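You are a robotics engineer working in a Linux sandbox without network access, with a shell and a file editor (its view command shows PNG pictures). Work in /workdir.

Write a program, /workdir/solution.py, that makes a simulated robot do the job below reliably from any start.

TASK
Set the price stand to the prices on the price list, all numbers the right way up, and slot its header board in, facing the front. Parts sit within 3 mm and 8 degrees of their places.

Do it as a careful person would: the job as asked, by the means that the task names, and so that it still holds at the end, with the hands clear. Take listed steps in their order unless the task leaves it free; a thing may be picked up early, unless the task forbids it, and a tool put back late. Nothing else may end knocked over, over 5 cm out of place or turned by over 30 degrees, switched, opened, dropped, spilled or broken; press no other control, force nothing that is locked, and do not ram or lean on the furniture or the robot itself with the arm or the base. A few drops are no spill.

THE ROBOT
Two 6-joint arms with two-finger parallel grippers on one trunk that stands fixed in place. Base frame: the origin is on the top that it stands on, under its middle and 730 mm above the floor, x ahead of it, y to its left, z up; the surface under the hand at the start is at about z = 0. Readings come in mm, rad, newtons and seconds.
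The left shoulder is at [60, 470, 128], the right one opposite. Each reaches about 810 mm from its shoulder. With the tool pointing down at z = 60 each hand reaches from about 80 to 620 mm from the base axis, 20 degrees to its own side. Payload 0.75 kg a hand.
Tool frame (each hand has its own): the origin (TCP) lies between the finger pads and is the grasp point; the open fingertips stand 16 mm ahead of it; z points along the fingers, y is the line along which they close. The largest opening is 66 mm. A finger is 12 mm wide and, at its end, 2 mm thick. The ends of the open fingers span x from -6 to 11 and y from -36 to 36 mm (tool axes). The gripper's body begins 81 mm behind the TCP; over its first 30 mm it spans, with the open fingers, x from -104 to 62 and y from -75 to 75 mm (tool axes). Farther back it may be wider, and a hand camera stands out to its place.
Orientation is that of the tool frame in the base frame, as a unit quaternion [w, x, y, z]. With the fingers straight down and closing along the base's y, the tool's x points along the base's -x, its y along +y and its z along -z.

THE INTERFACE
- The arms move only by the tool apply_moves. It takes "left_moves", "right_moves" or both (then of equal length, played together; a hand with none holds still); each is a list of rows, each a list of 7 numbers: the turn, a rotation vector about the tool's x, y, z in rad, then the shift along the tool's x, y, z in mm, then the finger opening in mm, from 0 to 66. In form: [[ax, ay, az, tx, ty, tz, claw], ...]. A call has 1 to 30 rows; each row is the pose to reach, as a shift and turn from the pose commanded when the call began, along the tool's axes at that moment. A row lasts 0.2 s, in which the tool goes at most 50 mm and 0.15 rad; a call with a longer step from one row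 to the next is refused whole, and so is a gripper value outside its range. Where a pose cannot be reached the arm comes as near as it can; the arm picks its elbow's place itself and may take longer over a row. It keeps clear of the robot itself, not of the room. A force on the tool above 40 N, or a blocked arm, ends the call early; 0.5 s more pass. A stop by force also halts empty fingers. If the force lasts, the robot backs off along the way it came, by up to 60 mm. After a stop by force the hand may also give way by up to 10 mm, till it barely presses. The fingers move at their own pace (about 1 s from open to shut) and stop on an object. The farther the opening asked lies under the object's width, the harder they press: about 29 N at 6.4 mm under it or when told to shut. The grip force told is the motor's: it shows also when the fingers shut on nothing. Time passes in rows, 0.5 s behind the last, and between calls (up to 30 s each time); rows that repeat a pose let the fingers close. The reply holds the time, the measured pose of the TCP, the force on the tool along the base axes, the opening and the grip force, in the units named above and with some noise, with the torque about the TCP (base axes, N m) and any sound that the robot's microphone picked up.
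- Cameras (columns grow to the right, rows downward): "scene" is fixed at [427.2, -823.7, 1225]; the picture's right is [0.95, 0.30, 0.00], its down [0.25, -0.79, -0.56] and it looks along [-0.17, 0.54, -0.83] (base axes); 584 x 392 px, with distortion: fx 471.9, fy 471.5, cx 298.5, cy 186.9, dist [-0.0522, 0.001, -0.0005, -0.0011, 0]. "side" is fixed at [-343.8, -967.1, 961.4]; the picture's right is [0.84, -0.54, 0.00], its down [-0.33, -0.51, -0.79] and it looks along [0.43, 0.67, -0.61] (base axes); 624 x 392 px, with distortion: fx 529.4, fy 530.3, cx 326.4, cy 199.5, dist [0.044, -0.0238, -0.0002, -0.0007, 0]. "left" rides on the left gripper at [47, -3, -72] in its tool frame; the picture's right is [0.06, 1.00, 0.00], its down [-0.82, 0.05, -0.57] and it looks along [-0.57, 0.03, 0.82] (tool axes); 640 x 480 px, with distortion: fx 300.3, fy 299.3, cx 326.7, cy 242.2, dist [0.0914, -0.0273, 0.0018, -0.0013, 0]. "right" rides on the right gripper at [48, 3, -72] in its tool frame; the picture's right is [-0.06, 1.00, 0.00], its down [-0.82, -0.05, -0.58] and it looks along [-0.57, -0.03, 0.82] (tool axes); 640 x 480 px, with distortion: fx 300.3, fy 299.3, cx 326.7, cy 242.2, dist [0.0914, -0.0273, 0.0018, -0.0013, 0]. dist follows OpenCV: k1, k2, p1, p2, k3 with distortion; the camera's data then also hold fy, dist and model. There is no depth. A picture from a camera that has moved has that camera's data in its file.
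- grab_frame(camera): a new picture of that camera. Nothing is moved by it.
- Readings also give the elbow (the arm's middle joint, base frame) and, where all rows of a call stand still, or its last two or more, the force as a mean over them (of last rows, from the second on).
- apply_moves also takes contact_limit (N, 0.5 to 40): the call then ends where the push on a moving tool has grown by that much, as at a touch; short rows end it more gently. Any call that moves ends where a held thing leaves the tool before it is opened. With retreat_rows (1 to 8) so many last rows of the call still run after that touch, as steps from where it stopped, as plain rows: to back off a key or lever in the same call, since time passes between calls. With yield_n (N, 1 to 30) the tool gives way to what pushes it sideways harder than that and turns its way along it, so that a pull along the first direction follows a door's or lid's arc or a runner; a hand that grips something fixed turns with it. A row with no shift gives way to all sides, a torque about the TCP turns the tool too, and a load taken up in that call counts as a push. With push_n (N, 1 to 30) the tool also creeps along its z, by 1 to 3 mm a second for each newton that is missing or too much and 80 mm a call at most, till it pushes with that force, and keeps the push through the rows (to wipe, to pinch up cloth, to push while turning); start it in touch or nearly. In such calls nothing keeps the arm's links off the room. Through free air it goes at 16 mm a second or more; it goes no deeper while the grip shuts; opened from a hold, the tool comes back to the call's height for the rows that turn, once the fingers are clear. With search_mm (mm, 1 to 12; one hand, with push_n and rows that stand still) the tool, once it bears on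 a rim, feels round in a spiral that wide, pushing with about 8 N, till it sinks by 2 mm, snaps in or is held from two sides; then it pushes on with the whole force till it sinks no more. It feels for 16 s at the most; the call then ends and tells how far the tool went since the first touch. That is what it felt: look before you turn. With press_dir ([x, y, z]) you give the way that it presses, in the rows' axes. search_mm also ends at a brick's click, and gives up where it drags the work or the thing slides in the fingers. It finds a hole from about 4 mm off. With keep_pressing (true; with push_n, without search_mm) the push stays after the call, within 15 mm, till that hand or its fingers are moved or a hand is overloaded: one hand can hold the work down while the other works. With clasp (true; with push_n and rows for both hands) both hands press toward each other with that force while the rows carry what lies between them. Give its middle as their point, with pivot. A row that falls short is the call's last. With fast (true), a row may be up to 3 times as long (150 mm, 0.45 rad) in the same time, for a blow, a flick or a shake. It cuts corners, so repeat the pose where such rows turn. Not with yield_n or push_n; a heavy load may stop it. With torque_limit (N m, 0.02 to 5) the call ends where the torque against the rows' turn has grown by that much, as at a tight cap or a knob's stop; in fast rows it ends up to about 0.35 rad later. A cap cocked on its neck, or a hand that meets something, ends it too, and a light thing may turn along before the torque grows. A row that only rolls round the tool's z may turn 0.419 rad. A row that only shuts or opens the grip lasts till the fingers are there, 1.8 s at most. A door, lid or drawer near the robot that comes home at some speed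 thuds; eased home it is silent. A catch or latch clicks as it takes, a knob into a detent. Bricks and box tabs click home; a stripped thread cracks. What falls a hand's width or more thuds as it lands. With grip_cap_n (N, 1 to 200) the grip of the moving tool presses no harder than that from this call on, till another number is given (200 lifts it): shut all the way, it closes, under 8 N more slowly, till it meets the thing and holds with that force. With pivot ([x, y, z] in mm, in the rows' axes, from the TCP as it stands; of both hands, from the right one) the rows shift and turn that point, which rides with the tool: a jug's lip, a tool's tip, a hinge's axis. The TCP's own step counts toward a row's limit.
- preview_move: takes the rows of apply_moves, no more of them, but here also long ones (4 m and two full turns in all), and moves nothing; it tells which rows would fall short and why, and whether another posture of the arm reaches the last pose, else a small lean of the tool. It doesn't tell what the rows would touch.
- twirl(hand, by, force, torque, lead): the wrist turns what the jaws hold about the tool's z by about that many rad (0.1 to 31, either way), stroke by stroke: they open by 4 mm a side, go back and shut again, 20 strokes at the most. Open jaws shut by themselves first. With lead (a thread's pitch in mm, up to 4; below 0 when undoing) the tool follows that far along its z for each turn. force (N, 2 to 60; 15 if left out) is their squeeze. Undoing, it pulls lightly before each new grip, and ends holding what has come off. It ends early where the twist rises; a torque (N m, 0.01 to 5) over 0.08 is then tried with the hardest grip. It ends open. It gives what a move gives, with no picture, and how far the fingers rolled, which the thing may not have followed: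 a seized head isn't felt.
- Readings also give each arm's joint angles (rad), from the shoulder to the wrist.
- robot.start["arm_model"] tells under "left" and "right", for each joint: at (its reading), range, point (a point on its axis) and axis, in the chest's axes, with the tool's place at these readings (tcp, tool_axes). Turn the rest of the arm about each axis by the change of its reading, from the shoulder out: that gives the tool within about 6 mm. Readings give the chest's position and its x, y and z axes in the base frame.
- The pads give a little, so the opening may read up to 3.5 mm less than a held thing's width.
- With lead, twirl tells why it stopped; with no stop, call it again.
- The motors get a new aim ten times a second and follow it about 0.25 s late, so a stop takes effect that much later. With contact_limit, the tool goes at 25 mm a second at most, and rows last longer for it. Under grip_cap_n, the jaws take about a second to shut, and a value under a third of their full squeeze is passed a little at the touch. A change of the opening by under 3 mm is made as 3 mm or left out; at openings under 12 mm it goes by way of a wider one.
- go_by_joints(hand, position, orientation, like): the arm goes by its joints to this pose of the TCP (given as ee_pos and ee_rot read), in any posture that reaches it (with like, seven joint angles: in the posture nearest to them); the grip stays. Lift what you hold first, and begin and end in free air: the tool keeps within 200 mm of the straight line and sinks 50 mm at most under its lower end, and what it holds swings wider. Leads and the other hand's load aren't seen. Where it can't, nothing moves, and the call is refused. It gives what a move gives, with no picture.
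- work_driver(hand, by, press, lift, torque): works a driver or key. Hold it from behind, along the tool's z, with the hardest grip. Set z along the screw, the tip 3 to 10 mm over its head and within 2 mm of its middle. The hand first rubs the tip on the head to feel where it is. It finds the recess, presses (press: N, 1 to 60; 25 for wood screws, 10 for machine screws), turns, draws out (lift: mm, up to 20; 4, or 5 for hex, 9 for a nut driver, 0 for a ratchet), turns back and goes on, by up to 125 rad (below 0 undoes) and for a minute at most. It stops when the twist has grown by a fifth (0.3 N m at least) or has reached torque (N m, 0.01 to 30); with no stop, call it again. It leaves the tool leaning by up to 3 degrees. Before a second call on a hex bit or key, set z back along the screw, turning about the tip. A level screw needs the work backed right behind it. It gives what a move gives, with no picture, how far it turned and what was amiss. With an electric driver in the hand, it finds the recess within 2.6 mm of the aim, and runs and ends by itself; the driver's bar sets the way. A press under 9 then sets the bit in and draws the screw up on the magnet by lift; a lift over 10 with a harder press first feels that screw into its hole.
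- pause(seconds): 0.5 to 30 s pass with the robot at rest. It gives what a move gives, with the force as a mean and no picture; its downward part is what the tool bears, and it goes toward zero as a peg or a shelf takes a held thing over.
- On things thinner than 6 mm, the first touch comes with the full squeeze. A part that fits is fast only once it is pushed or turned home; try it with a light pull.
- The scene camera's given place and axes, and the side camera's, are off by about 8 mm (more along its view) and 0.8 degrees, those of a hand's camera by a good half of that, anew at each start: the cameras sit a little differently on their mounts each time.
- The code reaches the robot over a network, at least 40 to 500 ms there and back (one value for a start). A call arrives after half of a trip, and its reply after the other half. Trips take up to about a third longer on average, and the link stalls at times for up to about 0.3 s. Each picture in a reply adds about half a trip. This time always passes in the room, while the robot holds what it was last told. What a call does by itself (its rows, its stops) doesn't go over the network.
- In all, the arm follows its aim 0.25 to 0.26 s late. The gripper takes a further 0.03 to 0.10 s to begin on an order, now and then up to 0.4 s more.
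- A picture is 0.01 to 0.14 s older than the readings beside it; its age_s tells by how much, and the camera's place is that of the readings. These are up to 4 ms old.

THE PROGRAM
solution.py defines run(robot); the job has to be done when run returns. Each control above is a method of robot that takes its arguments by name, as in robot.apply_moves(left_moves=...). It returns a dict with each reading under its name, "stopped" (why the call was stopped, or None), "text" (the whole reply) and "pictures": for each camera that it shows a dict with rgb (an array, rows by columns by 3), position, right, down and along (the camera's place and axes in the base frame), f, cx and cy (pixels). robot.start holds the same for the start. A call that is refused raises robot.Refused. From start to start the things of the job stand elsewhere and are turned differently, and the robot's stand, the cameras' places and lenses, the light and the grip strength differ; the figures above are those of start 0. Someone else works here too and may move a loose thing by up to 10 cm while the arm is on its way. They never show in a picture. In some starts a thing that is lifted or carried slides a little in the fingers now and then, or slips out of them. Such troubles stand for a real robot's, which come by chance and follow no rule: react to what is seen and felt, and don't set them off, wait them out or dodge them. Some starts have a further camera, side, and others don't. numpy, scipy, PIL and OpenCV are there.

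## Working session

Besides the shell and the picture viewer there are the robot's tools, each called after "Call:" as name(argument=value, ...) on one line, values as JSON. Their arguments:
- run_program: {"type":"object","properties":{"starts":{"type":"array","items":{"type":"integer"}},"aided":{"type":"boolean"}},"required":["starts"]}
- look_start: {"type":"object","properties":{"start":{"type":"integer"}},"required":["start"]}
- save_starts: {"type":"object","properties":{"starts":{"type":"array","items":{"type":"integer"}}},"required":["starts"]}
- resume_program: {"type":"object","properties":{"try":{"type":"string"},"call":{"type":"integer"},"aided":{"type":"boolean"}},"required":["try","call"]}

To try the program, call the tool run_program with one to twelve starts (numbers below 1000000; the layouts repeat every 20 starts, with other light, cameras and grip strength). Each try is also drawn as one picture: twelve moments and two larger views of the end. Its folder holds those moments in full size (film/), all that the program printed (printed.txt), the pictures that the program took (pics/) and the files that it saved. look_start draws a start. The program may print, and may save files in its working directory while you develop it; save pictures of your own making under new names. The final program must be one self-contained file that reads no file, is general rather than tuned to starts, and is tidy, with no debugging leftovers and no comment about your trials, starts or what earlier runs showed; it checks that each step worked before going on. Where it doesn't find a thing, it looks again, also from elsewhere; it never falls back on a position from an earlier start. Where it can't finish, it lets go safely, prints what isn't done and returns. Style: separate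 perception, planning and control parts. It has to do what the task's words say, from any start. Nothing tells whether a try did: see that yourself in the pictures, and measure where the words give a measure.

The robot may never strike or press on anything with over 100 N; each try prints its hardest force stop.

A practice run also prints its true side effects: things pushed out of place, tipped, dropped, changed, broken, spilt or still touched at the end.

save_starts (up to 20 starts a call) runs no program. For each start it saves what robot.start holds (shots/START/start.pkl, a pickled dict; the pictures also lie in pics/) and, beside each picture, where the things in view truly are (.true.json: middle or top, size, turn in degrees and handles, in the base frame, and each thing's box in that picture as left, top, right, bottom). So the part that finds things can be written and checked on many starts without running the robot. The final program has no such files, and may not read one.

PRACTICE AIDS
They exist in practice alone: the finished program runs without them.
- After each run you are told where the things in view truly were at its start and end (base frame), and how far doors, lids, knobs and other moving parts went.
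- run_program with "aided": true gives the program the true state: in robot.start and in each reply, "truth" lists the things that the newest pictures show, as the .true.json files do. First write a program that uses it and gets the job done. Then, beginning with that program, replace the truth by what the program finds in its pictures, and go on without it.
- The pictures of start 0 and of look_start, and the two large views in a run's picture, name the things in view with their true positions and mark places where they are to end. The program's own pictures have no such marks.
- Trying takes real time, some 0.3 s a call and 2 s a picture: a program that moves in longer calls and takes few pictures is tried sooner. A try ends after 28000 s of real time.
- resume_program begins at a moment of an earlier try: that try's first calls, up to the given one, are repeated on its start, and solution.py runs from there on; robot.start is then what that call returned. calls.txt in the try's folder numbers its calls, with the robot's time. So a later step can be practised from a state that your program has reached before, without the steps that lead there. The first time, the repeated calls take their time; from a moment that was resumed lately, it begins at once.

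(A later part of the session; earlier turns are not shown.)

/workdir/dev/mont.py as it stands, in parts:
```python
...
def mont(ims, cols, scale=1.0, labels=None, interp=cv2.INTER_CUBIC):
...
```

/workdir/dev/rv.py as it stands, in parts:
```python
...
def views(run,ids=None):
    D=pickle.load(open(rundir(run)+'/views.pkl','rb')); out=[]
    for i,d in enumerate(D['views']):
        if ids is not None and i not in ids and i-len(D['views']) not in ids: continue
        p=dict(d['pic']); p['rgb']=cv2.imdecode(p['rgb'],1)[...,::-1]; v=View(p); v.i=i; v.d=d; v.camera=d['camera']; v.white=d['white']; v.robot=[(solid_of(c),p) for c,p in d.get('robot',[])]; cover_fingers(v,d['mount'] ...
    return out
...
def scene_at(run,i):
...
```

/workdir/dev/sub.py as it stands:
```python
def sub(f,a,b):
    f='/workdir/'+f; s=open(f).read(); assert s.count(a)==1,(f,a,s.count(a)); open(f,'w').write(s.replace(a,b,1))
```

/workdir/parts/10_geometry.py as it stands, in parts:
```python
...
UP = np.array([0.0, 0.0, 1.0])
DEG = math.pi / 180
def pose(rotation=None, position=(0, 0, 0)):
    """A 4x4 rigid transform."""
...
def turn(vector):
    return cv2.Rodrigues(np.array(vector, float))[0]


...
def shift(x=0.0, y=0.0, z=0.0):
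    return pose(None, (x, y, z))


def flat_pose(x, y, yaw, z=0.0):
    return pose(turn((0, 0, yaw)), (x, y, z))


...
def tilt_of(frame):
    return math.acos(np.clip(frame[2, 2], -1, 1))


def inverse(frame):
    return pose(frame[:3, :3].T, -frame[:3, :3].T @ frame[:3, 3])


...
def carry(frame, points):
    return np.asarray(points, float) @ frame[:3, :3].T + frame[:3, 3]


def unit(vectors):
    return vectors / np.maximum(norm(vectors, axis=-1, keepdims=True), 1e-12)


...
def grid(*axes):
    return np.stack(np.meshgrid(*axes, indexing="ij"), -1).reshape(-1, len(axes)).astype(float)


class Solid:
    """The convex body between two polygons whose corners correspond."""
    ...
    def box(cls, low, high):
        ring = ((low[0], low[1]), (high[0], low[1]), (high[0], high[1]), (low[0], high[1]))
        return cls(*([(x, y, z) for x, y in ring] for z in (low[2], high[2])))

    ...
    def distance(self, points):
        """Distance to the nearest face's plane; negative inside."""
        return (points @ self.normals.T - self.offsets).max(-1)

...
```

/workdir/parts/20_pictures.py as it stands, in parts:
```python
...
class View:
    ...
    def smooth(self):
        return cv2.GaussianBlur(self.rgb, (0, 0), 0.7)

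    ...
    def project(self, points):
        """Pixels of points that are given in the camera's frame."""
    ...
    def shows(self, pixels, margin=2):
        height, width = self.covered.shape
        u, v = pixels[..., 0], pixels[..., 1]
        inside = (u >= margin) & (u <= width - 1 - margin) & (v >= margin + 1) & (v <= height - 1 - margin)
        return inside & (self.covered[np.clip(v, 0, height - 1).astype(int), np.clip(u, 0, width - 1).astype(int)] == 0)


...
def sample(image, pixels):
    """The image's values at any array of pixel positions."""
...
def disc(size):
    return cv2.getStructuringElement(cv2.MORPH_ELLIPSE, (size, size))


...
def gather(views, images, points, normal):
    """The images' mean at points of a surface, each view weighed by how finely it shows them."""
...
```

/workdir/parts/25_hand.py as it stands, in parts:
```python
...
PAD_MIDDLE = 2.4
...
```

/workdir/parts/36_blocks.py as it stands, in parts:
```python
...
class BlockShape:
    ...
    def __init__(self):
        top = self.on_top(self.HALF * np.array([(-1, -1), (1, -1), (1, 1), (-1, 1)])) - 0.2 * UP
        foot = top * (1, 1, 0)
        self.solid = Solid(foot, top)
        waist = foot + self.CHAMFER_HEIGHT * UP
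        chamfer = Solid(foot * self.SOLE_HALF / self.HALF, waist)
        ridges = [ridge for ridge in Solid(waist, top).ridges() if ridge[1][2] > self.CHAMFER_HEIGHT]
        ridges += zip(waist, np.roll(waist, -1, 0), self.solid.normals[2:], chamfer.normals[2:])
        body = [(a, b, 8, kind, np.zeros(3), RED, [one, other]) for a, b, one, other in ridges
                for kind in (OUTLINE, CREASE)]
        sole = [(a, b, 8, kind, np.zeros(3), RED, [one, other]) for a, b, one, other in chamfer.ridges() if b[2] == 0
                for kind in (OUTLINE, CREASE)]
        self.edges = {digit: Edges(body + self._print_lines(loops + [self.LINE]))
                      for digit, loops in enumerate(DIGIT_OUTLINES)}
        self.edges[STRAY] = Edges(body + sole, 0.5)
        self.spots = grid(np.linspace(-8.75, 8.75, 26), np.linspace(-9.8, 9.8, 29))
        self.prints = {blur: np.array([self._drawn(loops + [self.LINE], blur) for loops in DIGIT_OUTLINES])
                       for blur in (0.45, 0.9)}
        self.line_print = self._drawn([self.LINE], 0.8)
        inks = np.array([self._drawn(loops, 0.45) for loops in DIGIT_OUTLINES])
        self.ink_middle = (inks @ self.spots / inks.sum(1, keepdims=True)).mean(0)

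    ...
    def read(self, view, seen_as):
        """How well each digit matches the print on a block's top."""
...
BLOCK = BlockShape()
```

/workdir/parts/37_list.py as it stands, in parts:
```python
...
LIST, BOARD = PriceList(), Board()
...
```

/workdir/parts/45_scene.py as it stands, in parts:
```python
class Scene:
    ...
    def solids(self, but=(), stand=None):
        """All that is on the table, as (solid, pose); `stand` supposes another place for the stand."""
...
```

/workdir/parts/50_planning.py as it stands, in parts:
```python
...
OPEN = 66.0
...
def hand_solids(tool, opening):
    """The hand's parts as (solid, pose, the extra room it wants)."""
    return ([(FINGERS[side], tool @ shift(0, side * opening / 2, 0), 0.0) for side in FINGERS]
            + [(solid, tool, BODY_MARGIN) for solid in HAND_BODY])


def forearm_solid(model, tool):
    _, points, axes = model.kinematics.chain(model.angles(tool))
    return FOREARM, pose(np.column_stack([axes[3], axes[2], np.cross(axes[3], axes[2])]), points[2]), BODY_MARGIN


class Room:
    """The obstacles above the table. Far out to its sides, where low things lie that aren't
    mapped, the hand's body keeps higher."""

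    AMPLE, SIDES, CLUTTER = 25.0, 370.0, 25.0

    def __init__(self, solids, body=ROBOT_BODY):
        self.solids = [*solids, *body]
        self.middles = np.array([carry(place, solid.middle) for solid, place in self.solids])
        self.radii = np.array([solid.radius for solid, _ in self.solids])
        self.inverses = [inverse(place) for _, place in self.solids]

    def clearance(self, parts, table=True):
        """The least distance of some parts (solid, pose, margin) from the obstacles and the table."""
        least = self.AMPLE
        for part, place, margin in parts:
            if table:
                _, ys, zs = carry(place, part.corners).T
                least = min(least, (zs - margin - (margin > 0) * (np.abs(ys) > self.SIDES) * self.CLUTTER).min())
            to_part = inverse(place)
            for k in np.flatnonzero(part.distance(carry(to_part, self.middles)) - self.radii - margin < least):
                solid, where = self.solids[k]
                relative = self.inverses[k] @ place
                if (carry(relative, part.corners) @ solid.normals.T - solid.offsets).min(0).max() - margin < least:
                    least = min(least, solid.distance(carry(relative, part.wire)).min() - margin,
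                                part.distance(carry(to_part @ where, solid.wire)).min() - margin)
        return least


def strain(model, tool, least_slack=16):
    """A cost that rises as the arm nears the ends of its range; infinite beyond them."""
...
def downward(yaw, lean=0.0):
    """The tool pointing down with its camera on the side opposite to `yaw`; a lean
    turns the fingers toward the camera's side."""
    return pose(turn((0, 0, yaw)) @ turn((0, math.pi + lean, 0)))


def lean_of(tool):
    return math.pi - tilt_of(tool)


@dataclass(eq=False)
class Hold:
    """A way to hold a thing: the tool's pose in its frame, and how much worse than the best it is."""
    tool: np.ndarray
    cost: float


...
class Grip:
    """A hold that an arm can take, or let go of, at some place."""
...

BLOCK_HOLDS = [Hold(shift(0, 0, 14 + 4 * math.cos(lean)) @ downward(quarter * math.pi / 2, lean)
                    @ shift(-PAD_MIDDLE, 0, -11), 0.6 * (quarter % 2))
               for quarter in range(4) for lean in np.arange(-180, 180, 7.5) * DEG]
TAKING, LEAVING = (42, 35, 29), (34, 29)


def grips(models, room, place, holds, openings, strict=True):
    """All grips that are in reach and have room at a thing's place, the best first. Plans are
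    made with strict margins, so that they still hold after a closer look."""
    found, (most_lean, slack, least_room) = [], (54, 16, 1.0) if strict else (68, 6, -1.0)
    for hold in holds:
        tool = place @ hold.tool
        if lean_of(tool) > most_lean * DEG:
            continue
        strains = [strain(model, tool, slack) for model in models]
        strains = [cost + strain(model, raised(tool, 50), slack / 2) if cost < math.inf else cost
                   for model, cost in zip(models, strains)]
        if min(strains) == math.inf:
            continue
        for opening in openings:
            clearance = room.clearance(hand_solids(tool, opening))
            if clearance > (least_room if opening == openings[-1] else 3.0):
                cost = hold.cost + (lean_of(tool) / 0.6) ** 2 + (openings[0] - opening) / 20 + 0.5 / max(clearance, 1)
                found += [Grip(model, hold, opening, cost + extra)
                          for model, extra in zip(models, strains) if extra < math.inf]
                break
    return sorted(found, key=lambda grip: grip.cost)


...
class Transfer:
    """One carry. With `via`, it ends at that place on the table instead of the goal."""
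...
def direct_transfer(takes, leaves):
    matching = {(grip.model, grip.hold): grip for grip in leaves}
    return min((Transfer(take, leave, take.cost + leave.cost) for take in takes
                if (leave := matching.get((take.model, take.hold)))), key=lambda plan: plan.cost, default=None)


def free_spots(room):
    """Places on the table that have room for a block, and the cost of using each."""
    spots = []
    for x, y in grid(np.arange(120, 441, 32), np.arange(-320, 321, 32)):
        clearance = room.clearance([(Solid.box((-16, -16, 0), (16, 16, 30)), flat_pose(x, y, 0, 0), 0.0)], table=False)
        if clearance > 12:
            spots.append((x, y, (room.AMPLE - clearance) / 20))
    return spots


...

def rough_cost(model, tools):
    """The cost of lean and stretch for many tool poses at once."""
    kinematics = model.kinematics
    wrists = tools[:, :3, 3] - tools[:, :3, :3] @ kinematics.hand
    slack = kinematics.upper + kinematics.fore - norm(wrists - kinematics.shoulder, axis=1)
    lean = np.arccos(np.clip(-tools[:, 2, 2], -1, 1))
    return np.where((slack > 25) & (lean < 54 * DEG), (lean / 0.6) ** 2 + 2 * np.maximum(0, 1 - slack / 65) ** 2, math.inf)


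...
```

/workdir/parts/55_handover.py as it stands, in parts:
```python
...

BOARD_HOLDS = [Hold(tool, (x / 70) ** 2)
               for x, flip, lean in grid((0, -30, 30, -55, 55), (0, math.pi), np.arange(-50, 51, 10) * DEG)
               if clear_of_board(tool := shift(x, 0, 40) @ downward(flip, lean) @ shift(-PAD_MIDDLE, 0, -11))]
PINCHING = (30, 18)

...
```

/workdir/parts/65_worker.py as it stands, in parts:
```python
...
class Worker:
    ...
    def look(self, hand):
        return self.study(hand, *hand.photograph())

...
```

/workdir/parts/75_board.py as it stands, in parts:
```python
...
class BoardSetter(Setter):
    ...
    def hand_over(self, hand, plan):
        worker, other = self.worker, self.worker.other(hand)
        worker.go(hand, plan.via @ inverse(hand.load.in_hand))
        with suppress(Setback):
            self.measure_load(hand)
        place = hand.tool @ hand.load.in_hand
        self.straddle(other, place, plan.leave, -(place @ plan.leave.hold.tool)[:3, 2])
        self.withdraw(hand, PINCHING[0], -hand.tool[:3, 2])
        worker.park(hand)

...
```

View /workdir/v/a.png

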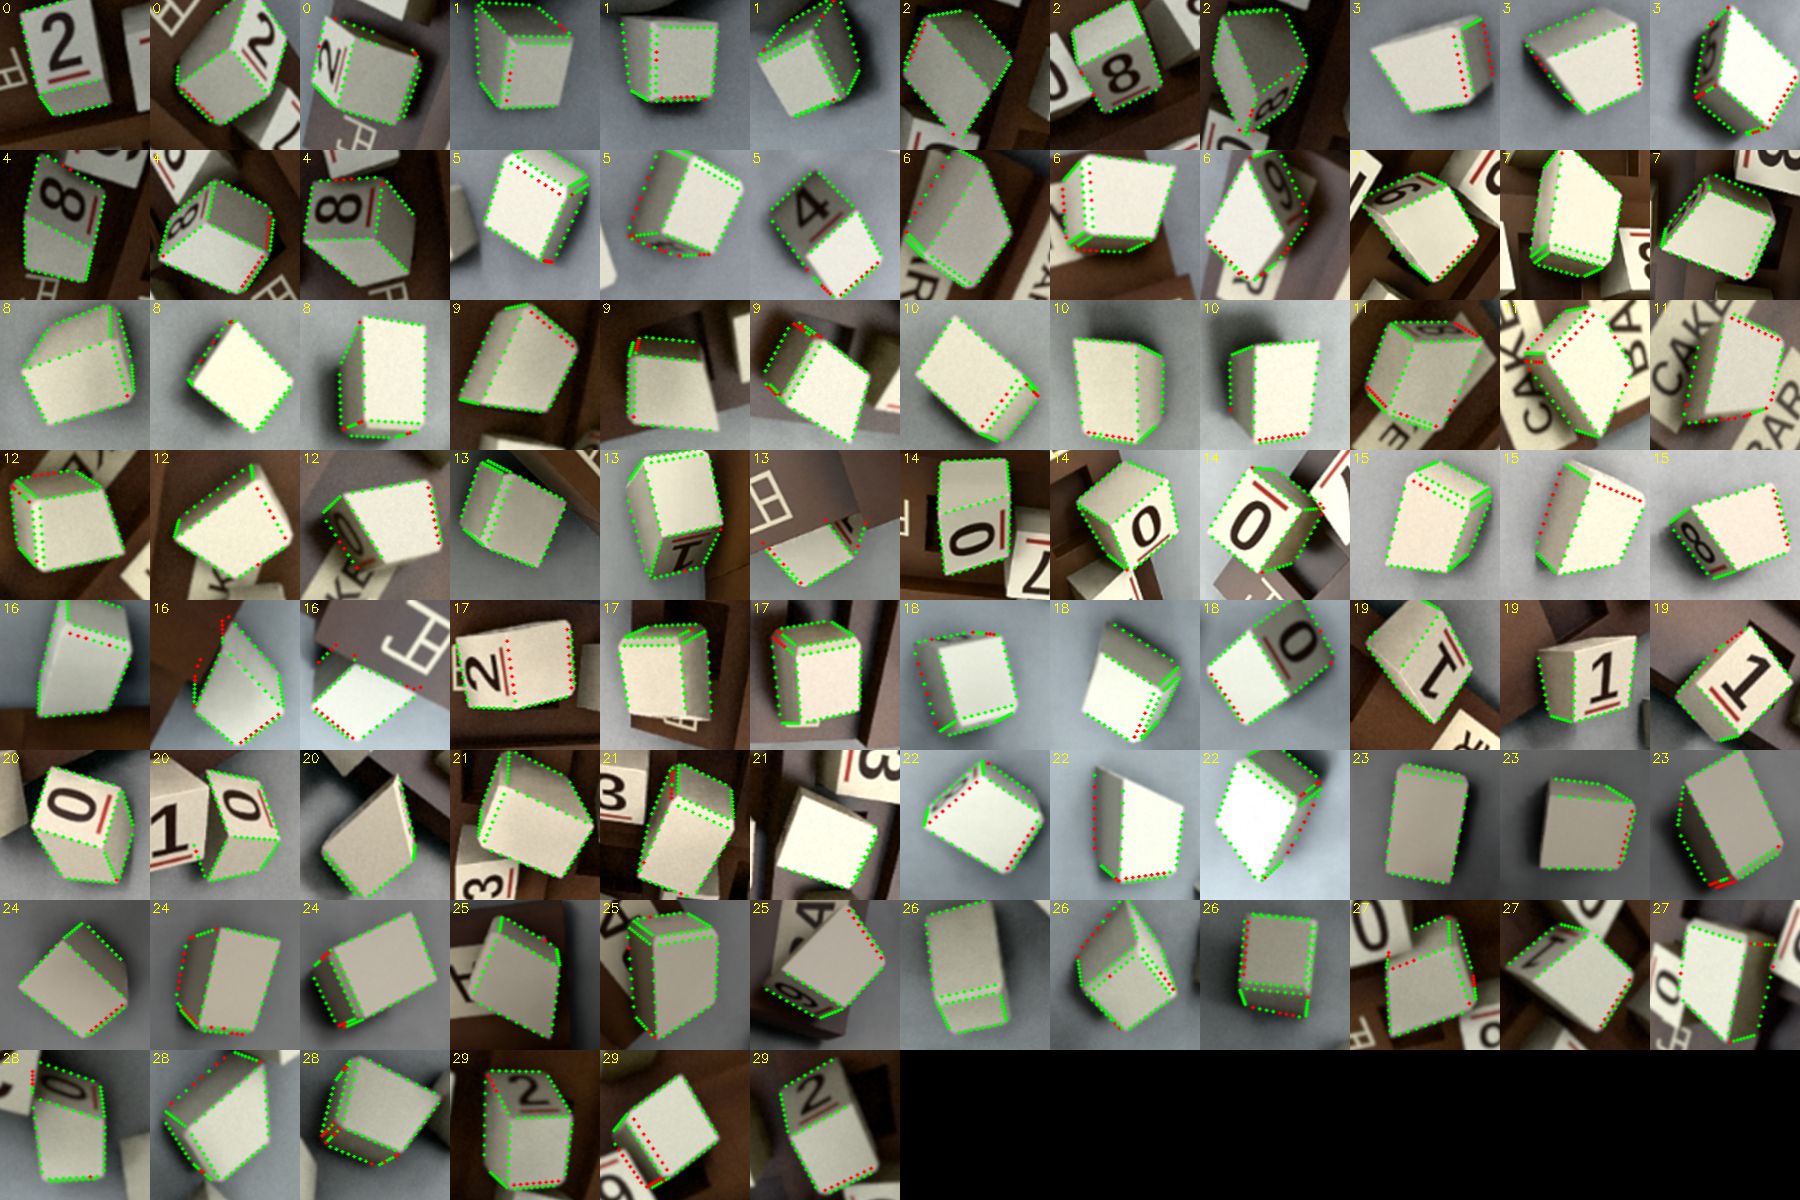

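```bash
cd /workdir/dev && python3 - <<'E'
from sub import sub
import re
f='parts/50_planning.py'
sub(f,'''    """The obstacles above the table. Far out to its sides, where low things lie that aren't
    mapped, the hand's body keeps higher."""

    AMPLE, SIDES, CLUTTER = 25.0, 370.0, 25.0
''','''    """The obstacles above the table."""

    AMPLE = 25.0
''')
sub(f,'''                _, ys, zs = carry(place, part.corners).T
                least = min(least, (zs - margin - (margin > 0) * (np.abs(ys) > self.SIDES) * self.CLUTTER).min())
''','''                least = min(least, carry(place, part.corners)[:, 2].min() - margin)
''')
sub(f,'''    return math.pi - tilt_of(tool)

''','''    return math.pi - tilt_of(tool)


def above(tool, height):
    """The tool drawn up in the plane between its fingers."""
    return shift(*height * unit(UP - tool[2, 1] * tool[:3, 1])) @ tool

''')
sub(f,'''BLOCK_HOLDS = [Hold(shift(0, 0, 14 + 4 * math.cos(lean)) @ downward(quarter * math.pi / 2, lean)
                    @ shift(-PAD_MIDDLE, 0, -11), 0.6 * (quarter % 2))
               for quarter in range(4) for lean in np.arange(-180, 180, 7.5) * DEG]
TAKING, LEAVING = (42, 35, 29), (34, 29)
''','''BLOCK_HOLDS = [Hold(shift(0, 0, 14 + 4 * math.cos(lean)) @ downward(quarter * math.pi / 2, lean)
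                    @ shift(-PAD_MIDDLE, 0, -11 - shallow), 2 * BLOCK.HALF, 0.6 * (quarter % 2) + shallow / 4)
               for quarter, lean, shallow in grid(range(4), np.arange(-180, 180, 7.5) * DEG, (0, 6))
               if not shallow or abs(lean) > 40 * DEG]
BLOCK_HOLDS += [Hold(pose(turn((math.pi / 2, 0, 0)), (0, 5, 16)) @ downward(flip, lean) @ shift(-PAD_MIDDLE, 0, -13),
                     BLOCK.BACK, 2.0) for flip, lean in grid((0, math.pi), np.arange(-180, 180, 15) * DEG)]
TAKING, LEAVING = (20, 13, 7), (12, 7)
''')
sub(f,'''    """A way to hold a thing: the tool's pose in its frame, and how much worse than the best it is."""
    tool: np.ndarray
''','''    """A way to hold a thing: the tool's pose in its frame, its width there, and how much worse than the best it is."""
    tool: np.ndarray
    width: float
''')
s=open('/workdir/'+f).read()
a=s.index('def grips('); b=s.index('@dataclass\nclass Transfer')
s=s[:a]+'''def grips(models, room, place, holds, gaps, strict=True):
    """All grips that are in reach and have room at a thing's place, the best first, with the fingers
    open by the widest of the gaps that fits. Plans are made with strict margins, so that they
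    still hold after a closer look."""
    found, (most_lean, slack, least_room) = [], (54, 16, 1.0) if strict else (68, 6, -1.5)
    for hold in holds:
        tool = place @ hold.tool
        if lean_of(tool) > most_lean * DEG or abs(tool[2, 1]) > math.sin((most_lean - 18) * DEG):
            continue
        strains = [strain(model, tool, slack) for model in models]
        strains = [cost + strain(model, above(tool, 50), slack / 2) if cost < math.inf else cost
                   for model, cost in zip(models, strains)]
        if min(strains) == math.inf:
            continue
        for gap in gaps:
            clearance = room.clearance(hand_solids(tool, hold.width + gap))
            if clearance > (least_room if gap == gaps[-1] else 3.0):
                cost = hold.cost + (lean_of(tool) / 0.6) ** 2 + (gaps[0] - gap) / 20 + 0.5 / max(clearance, 1)
                found += [Grip(model, hold, hold.width + gap, cost + extra) for model, extra in zip(models, strains)
                          if extra < math.inf and room.clearance([forearm_solid(model, tool)]) > 5 * least_room]
                break
    return sorted(found, key=lambda grip: grip.cost)


'''+s[b:]
a=s.index('def free_spots('); b=s.index('def rough_cost')
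s=s[:a]+'''def free_spots(room, bare):
    """Those bare spots of the table that have room for a block, and the cost of using each."""
    space = Solid.box((-16, -16, 0), (16, 16, 30))
    clearances = [room.clearance([(space, shift(x, y), 0.0)], table=False) for x, y in bare]
    return [(x, y, (room.AMPLE - clearance) / 20) for (x, y), clearance in zip(bare, clearances) if clearance > 12]


def upright_grips(models):
    """The grips with which a block can be stood upright where nothing is in the way."""
    return [Grip(model, hold, OPEN, hold.cost + (lean_of(hold.tool) / 0.6) ** 2)
            for model in models for hold in BLOCK_HOLDS if lean_of(hold.tool) < 50 * DEG]


def relayed_transfer(room, spots, place, takes, leaves, rests=(np.eye(4),)):
    """The best carry to one of the spots, where the block is left in one of the `rests`, so that
    it can be taken from there with one of the holds in `leaves`."""
    options = [(cost + math.dist((x, y), place[:2, 3]) / 1000, flat_pose(x, y, yaw) @ rest)
               for x, y, cost in spots for yaw in np.arange(0, 360, 45) * DEG for rest in rests]
    if not (options and takes and leaves):
        return None
    spot_costs, vias = map(np.array, zip(*options))
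    tables = [np.array([grip.cost + rough_cost(grip.model, vias @ grip.hold.tool) for grip in side])
              for side in (takes, leaves)]
    costs, best = spot_costs + tables[0].min(0) + tables[1].min(0), None
    for k in np.argsort(costs)[:100]:
        if costs[k] >= (best.cost - 0.5 if best else math.inf):
            break
        legs = []
        for side, table, gaps in zip((takes, leaves), tables, (LEAVING, TAKING)):
            likely = [side[index] for index in np.argsort(table[:, k])[:8]]
            legs.append(direct_transfer(likely, grips(list({grip.model for grip in likely}), room, vias[k],
                                                      {grip.hold for grip in likely}, gaps)))
        if all(legs):
            cost = legs[0].cost + legs[1].cost + spot_costs[k]
            if best is None or cost < best.cost:
                best = Transfer(legs[0].take, legs[0].leave, cost, vias[k])
    return best


'''+s[b:]
open('/workdir/'+f,'w').write(s)
f='parts/55_handover.py'
sub(f,"Hold(tool, (x / 70) ** 2)","Hold(tool, 2 * BOARD.HALF_THICKNESS, (x / 70) ** 2)")
sub(f,"PINCHING = (30, 18)","PINCHING, ASTRIDE = (25, 13), 30.0")
s=open('/workdir/'+f).read().replace('PINCHING[0]','ASTRIDE'); open('/workdir/'+f,'w').write(s)
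sub('parts/75_board.py','PINCHING[0]','ASTRIDE')
f='parts/36_blocks.py'
sub(f,'''        waist = foot''','''        self.lying = [pose(turn(np.cross(UP, side) * math.pi / 2), self.HALF * UP) @ shift(*-self.MIDDLE)
                      for side in self.solid.normals[2:]]
        waist = foot''')
E
cat > ../parts/39_table.py <<'E'
# ======================================================================
# Perception: where the table is bare
# ======================================================================

class Table:
    """A grid of spots. Each counts as cluttered with low things until it has been seen bare
    or is next to something known."""

    SPOTS = grid(np.arange(88, 540, 32), np.arange(-512, 513, 32), [0])
    CLUTTER = Solid.box((-12, -12, 0), (12, 12, 28))
    SURROUNDINGS = grid(np.arange(-20, 21, 2), np.arange(-20, 21, 2), [0])

    def __init__(self):
        self.bare, self.cluttered = np.zeros(len(self.SPOTS), bool), np.ones(len(self.SPOTS), bool)

    def take_in(self, view, solids):
        shade = cv2.GaussianBlur(view.smooth[..., 1], (0, 0), 1.0)
        contrast = cv2.morphologyEx(shade, cv2.MORPH_GRADIENT, disc(5)) / (shade + 1)
        plain = (contrast < 0.12) & (shade > 45) & (np.abs(view.redness) < 0.04) & (view.creaminess < 0.5)
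        points = carry(inverse(view.camera), self.SPOTS[:, None] + self.SURROUNDINGS)
        pixels = view.project(points)
        shown = view.shows(pixels) & (points[..., 2] > 50) & (norm(points, axis=-1) < 500)
        self.bare |= (shown & (sample(plain.astype(np.float32), pixels) > 0.5)).all(1)
        self.cluttered &= ~self.bare
        for solid, place in solids:
            self.cluttered &= solid.distance(carry(inverse(place), self.SPOTS)) > 36

    def bare_spots(self):
        return self.SPOTS[self.bare, :2]

    def clutter(self):
        return [(self.CLUTTER, shift(*spot)) for spot in self.SPOTS[self.cluttered]]
E
cat > t35.py <<'E'
from rv import *
def table_of(run,upto=12):
    T=Table(); S,M,d=scene_at(run,upto)
    V=views(run,list(range(upto+1)))
    for v in V: T.take_in(v,S.solids())
    return T,S,V
if __name__=='__main__':
  out=[];l=[]
  for run in sorted(glob.glob('/workdir/runs/01[67]_*')):
    run=os.path.basename(run); T,S,V=table_of(run)
    pts=grid(np.arange(600,40,-2),np.arange(560,-560,-2),[0])
    im=np.dstack([gather(V,[np.ascontiguousarray(v.rgb[...,k]) for v in V],pts,UP).reshape(280,560) for k in (2,1,0)]).astype(np.uint8)
    for s,b,c in zip(T.SPOTS,T.bare,T.cluttered):
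        if b or c: cv2.circle(im,(int((560-s[1])/2),int((600-s[0])/2)),2 if b else 4,(0,255,0) if b else (0,0,255),-1)
    out.append(im); l.append(run[-3:])
  cv2.imwrite('/workdir/v/a.png',mont(out,3,1,l))
E
python3 t35.py
```

```text
(no output)
```

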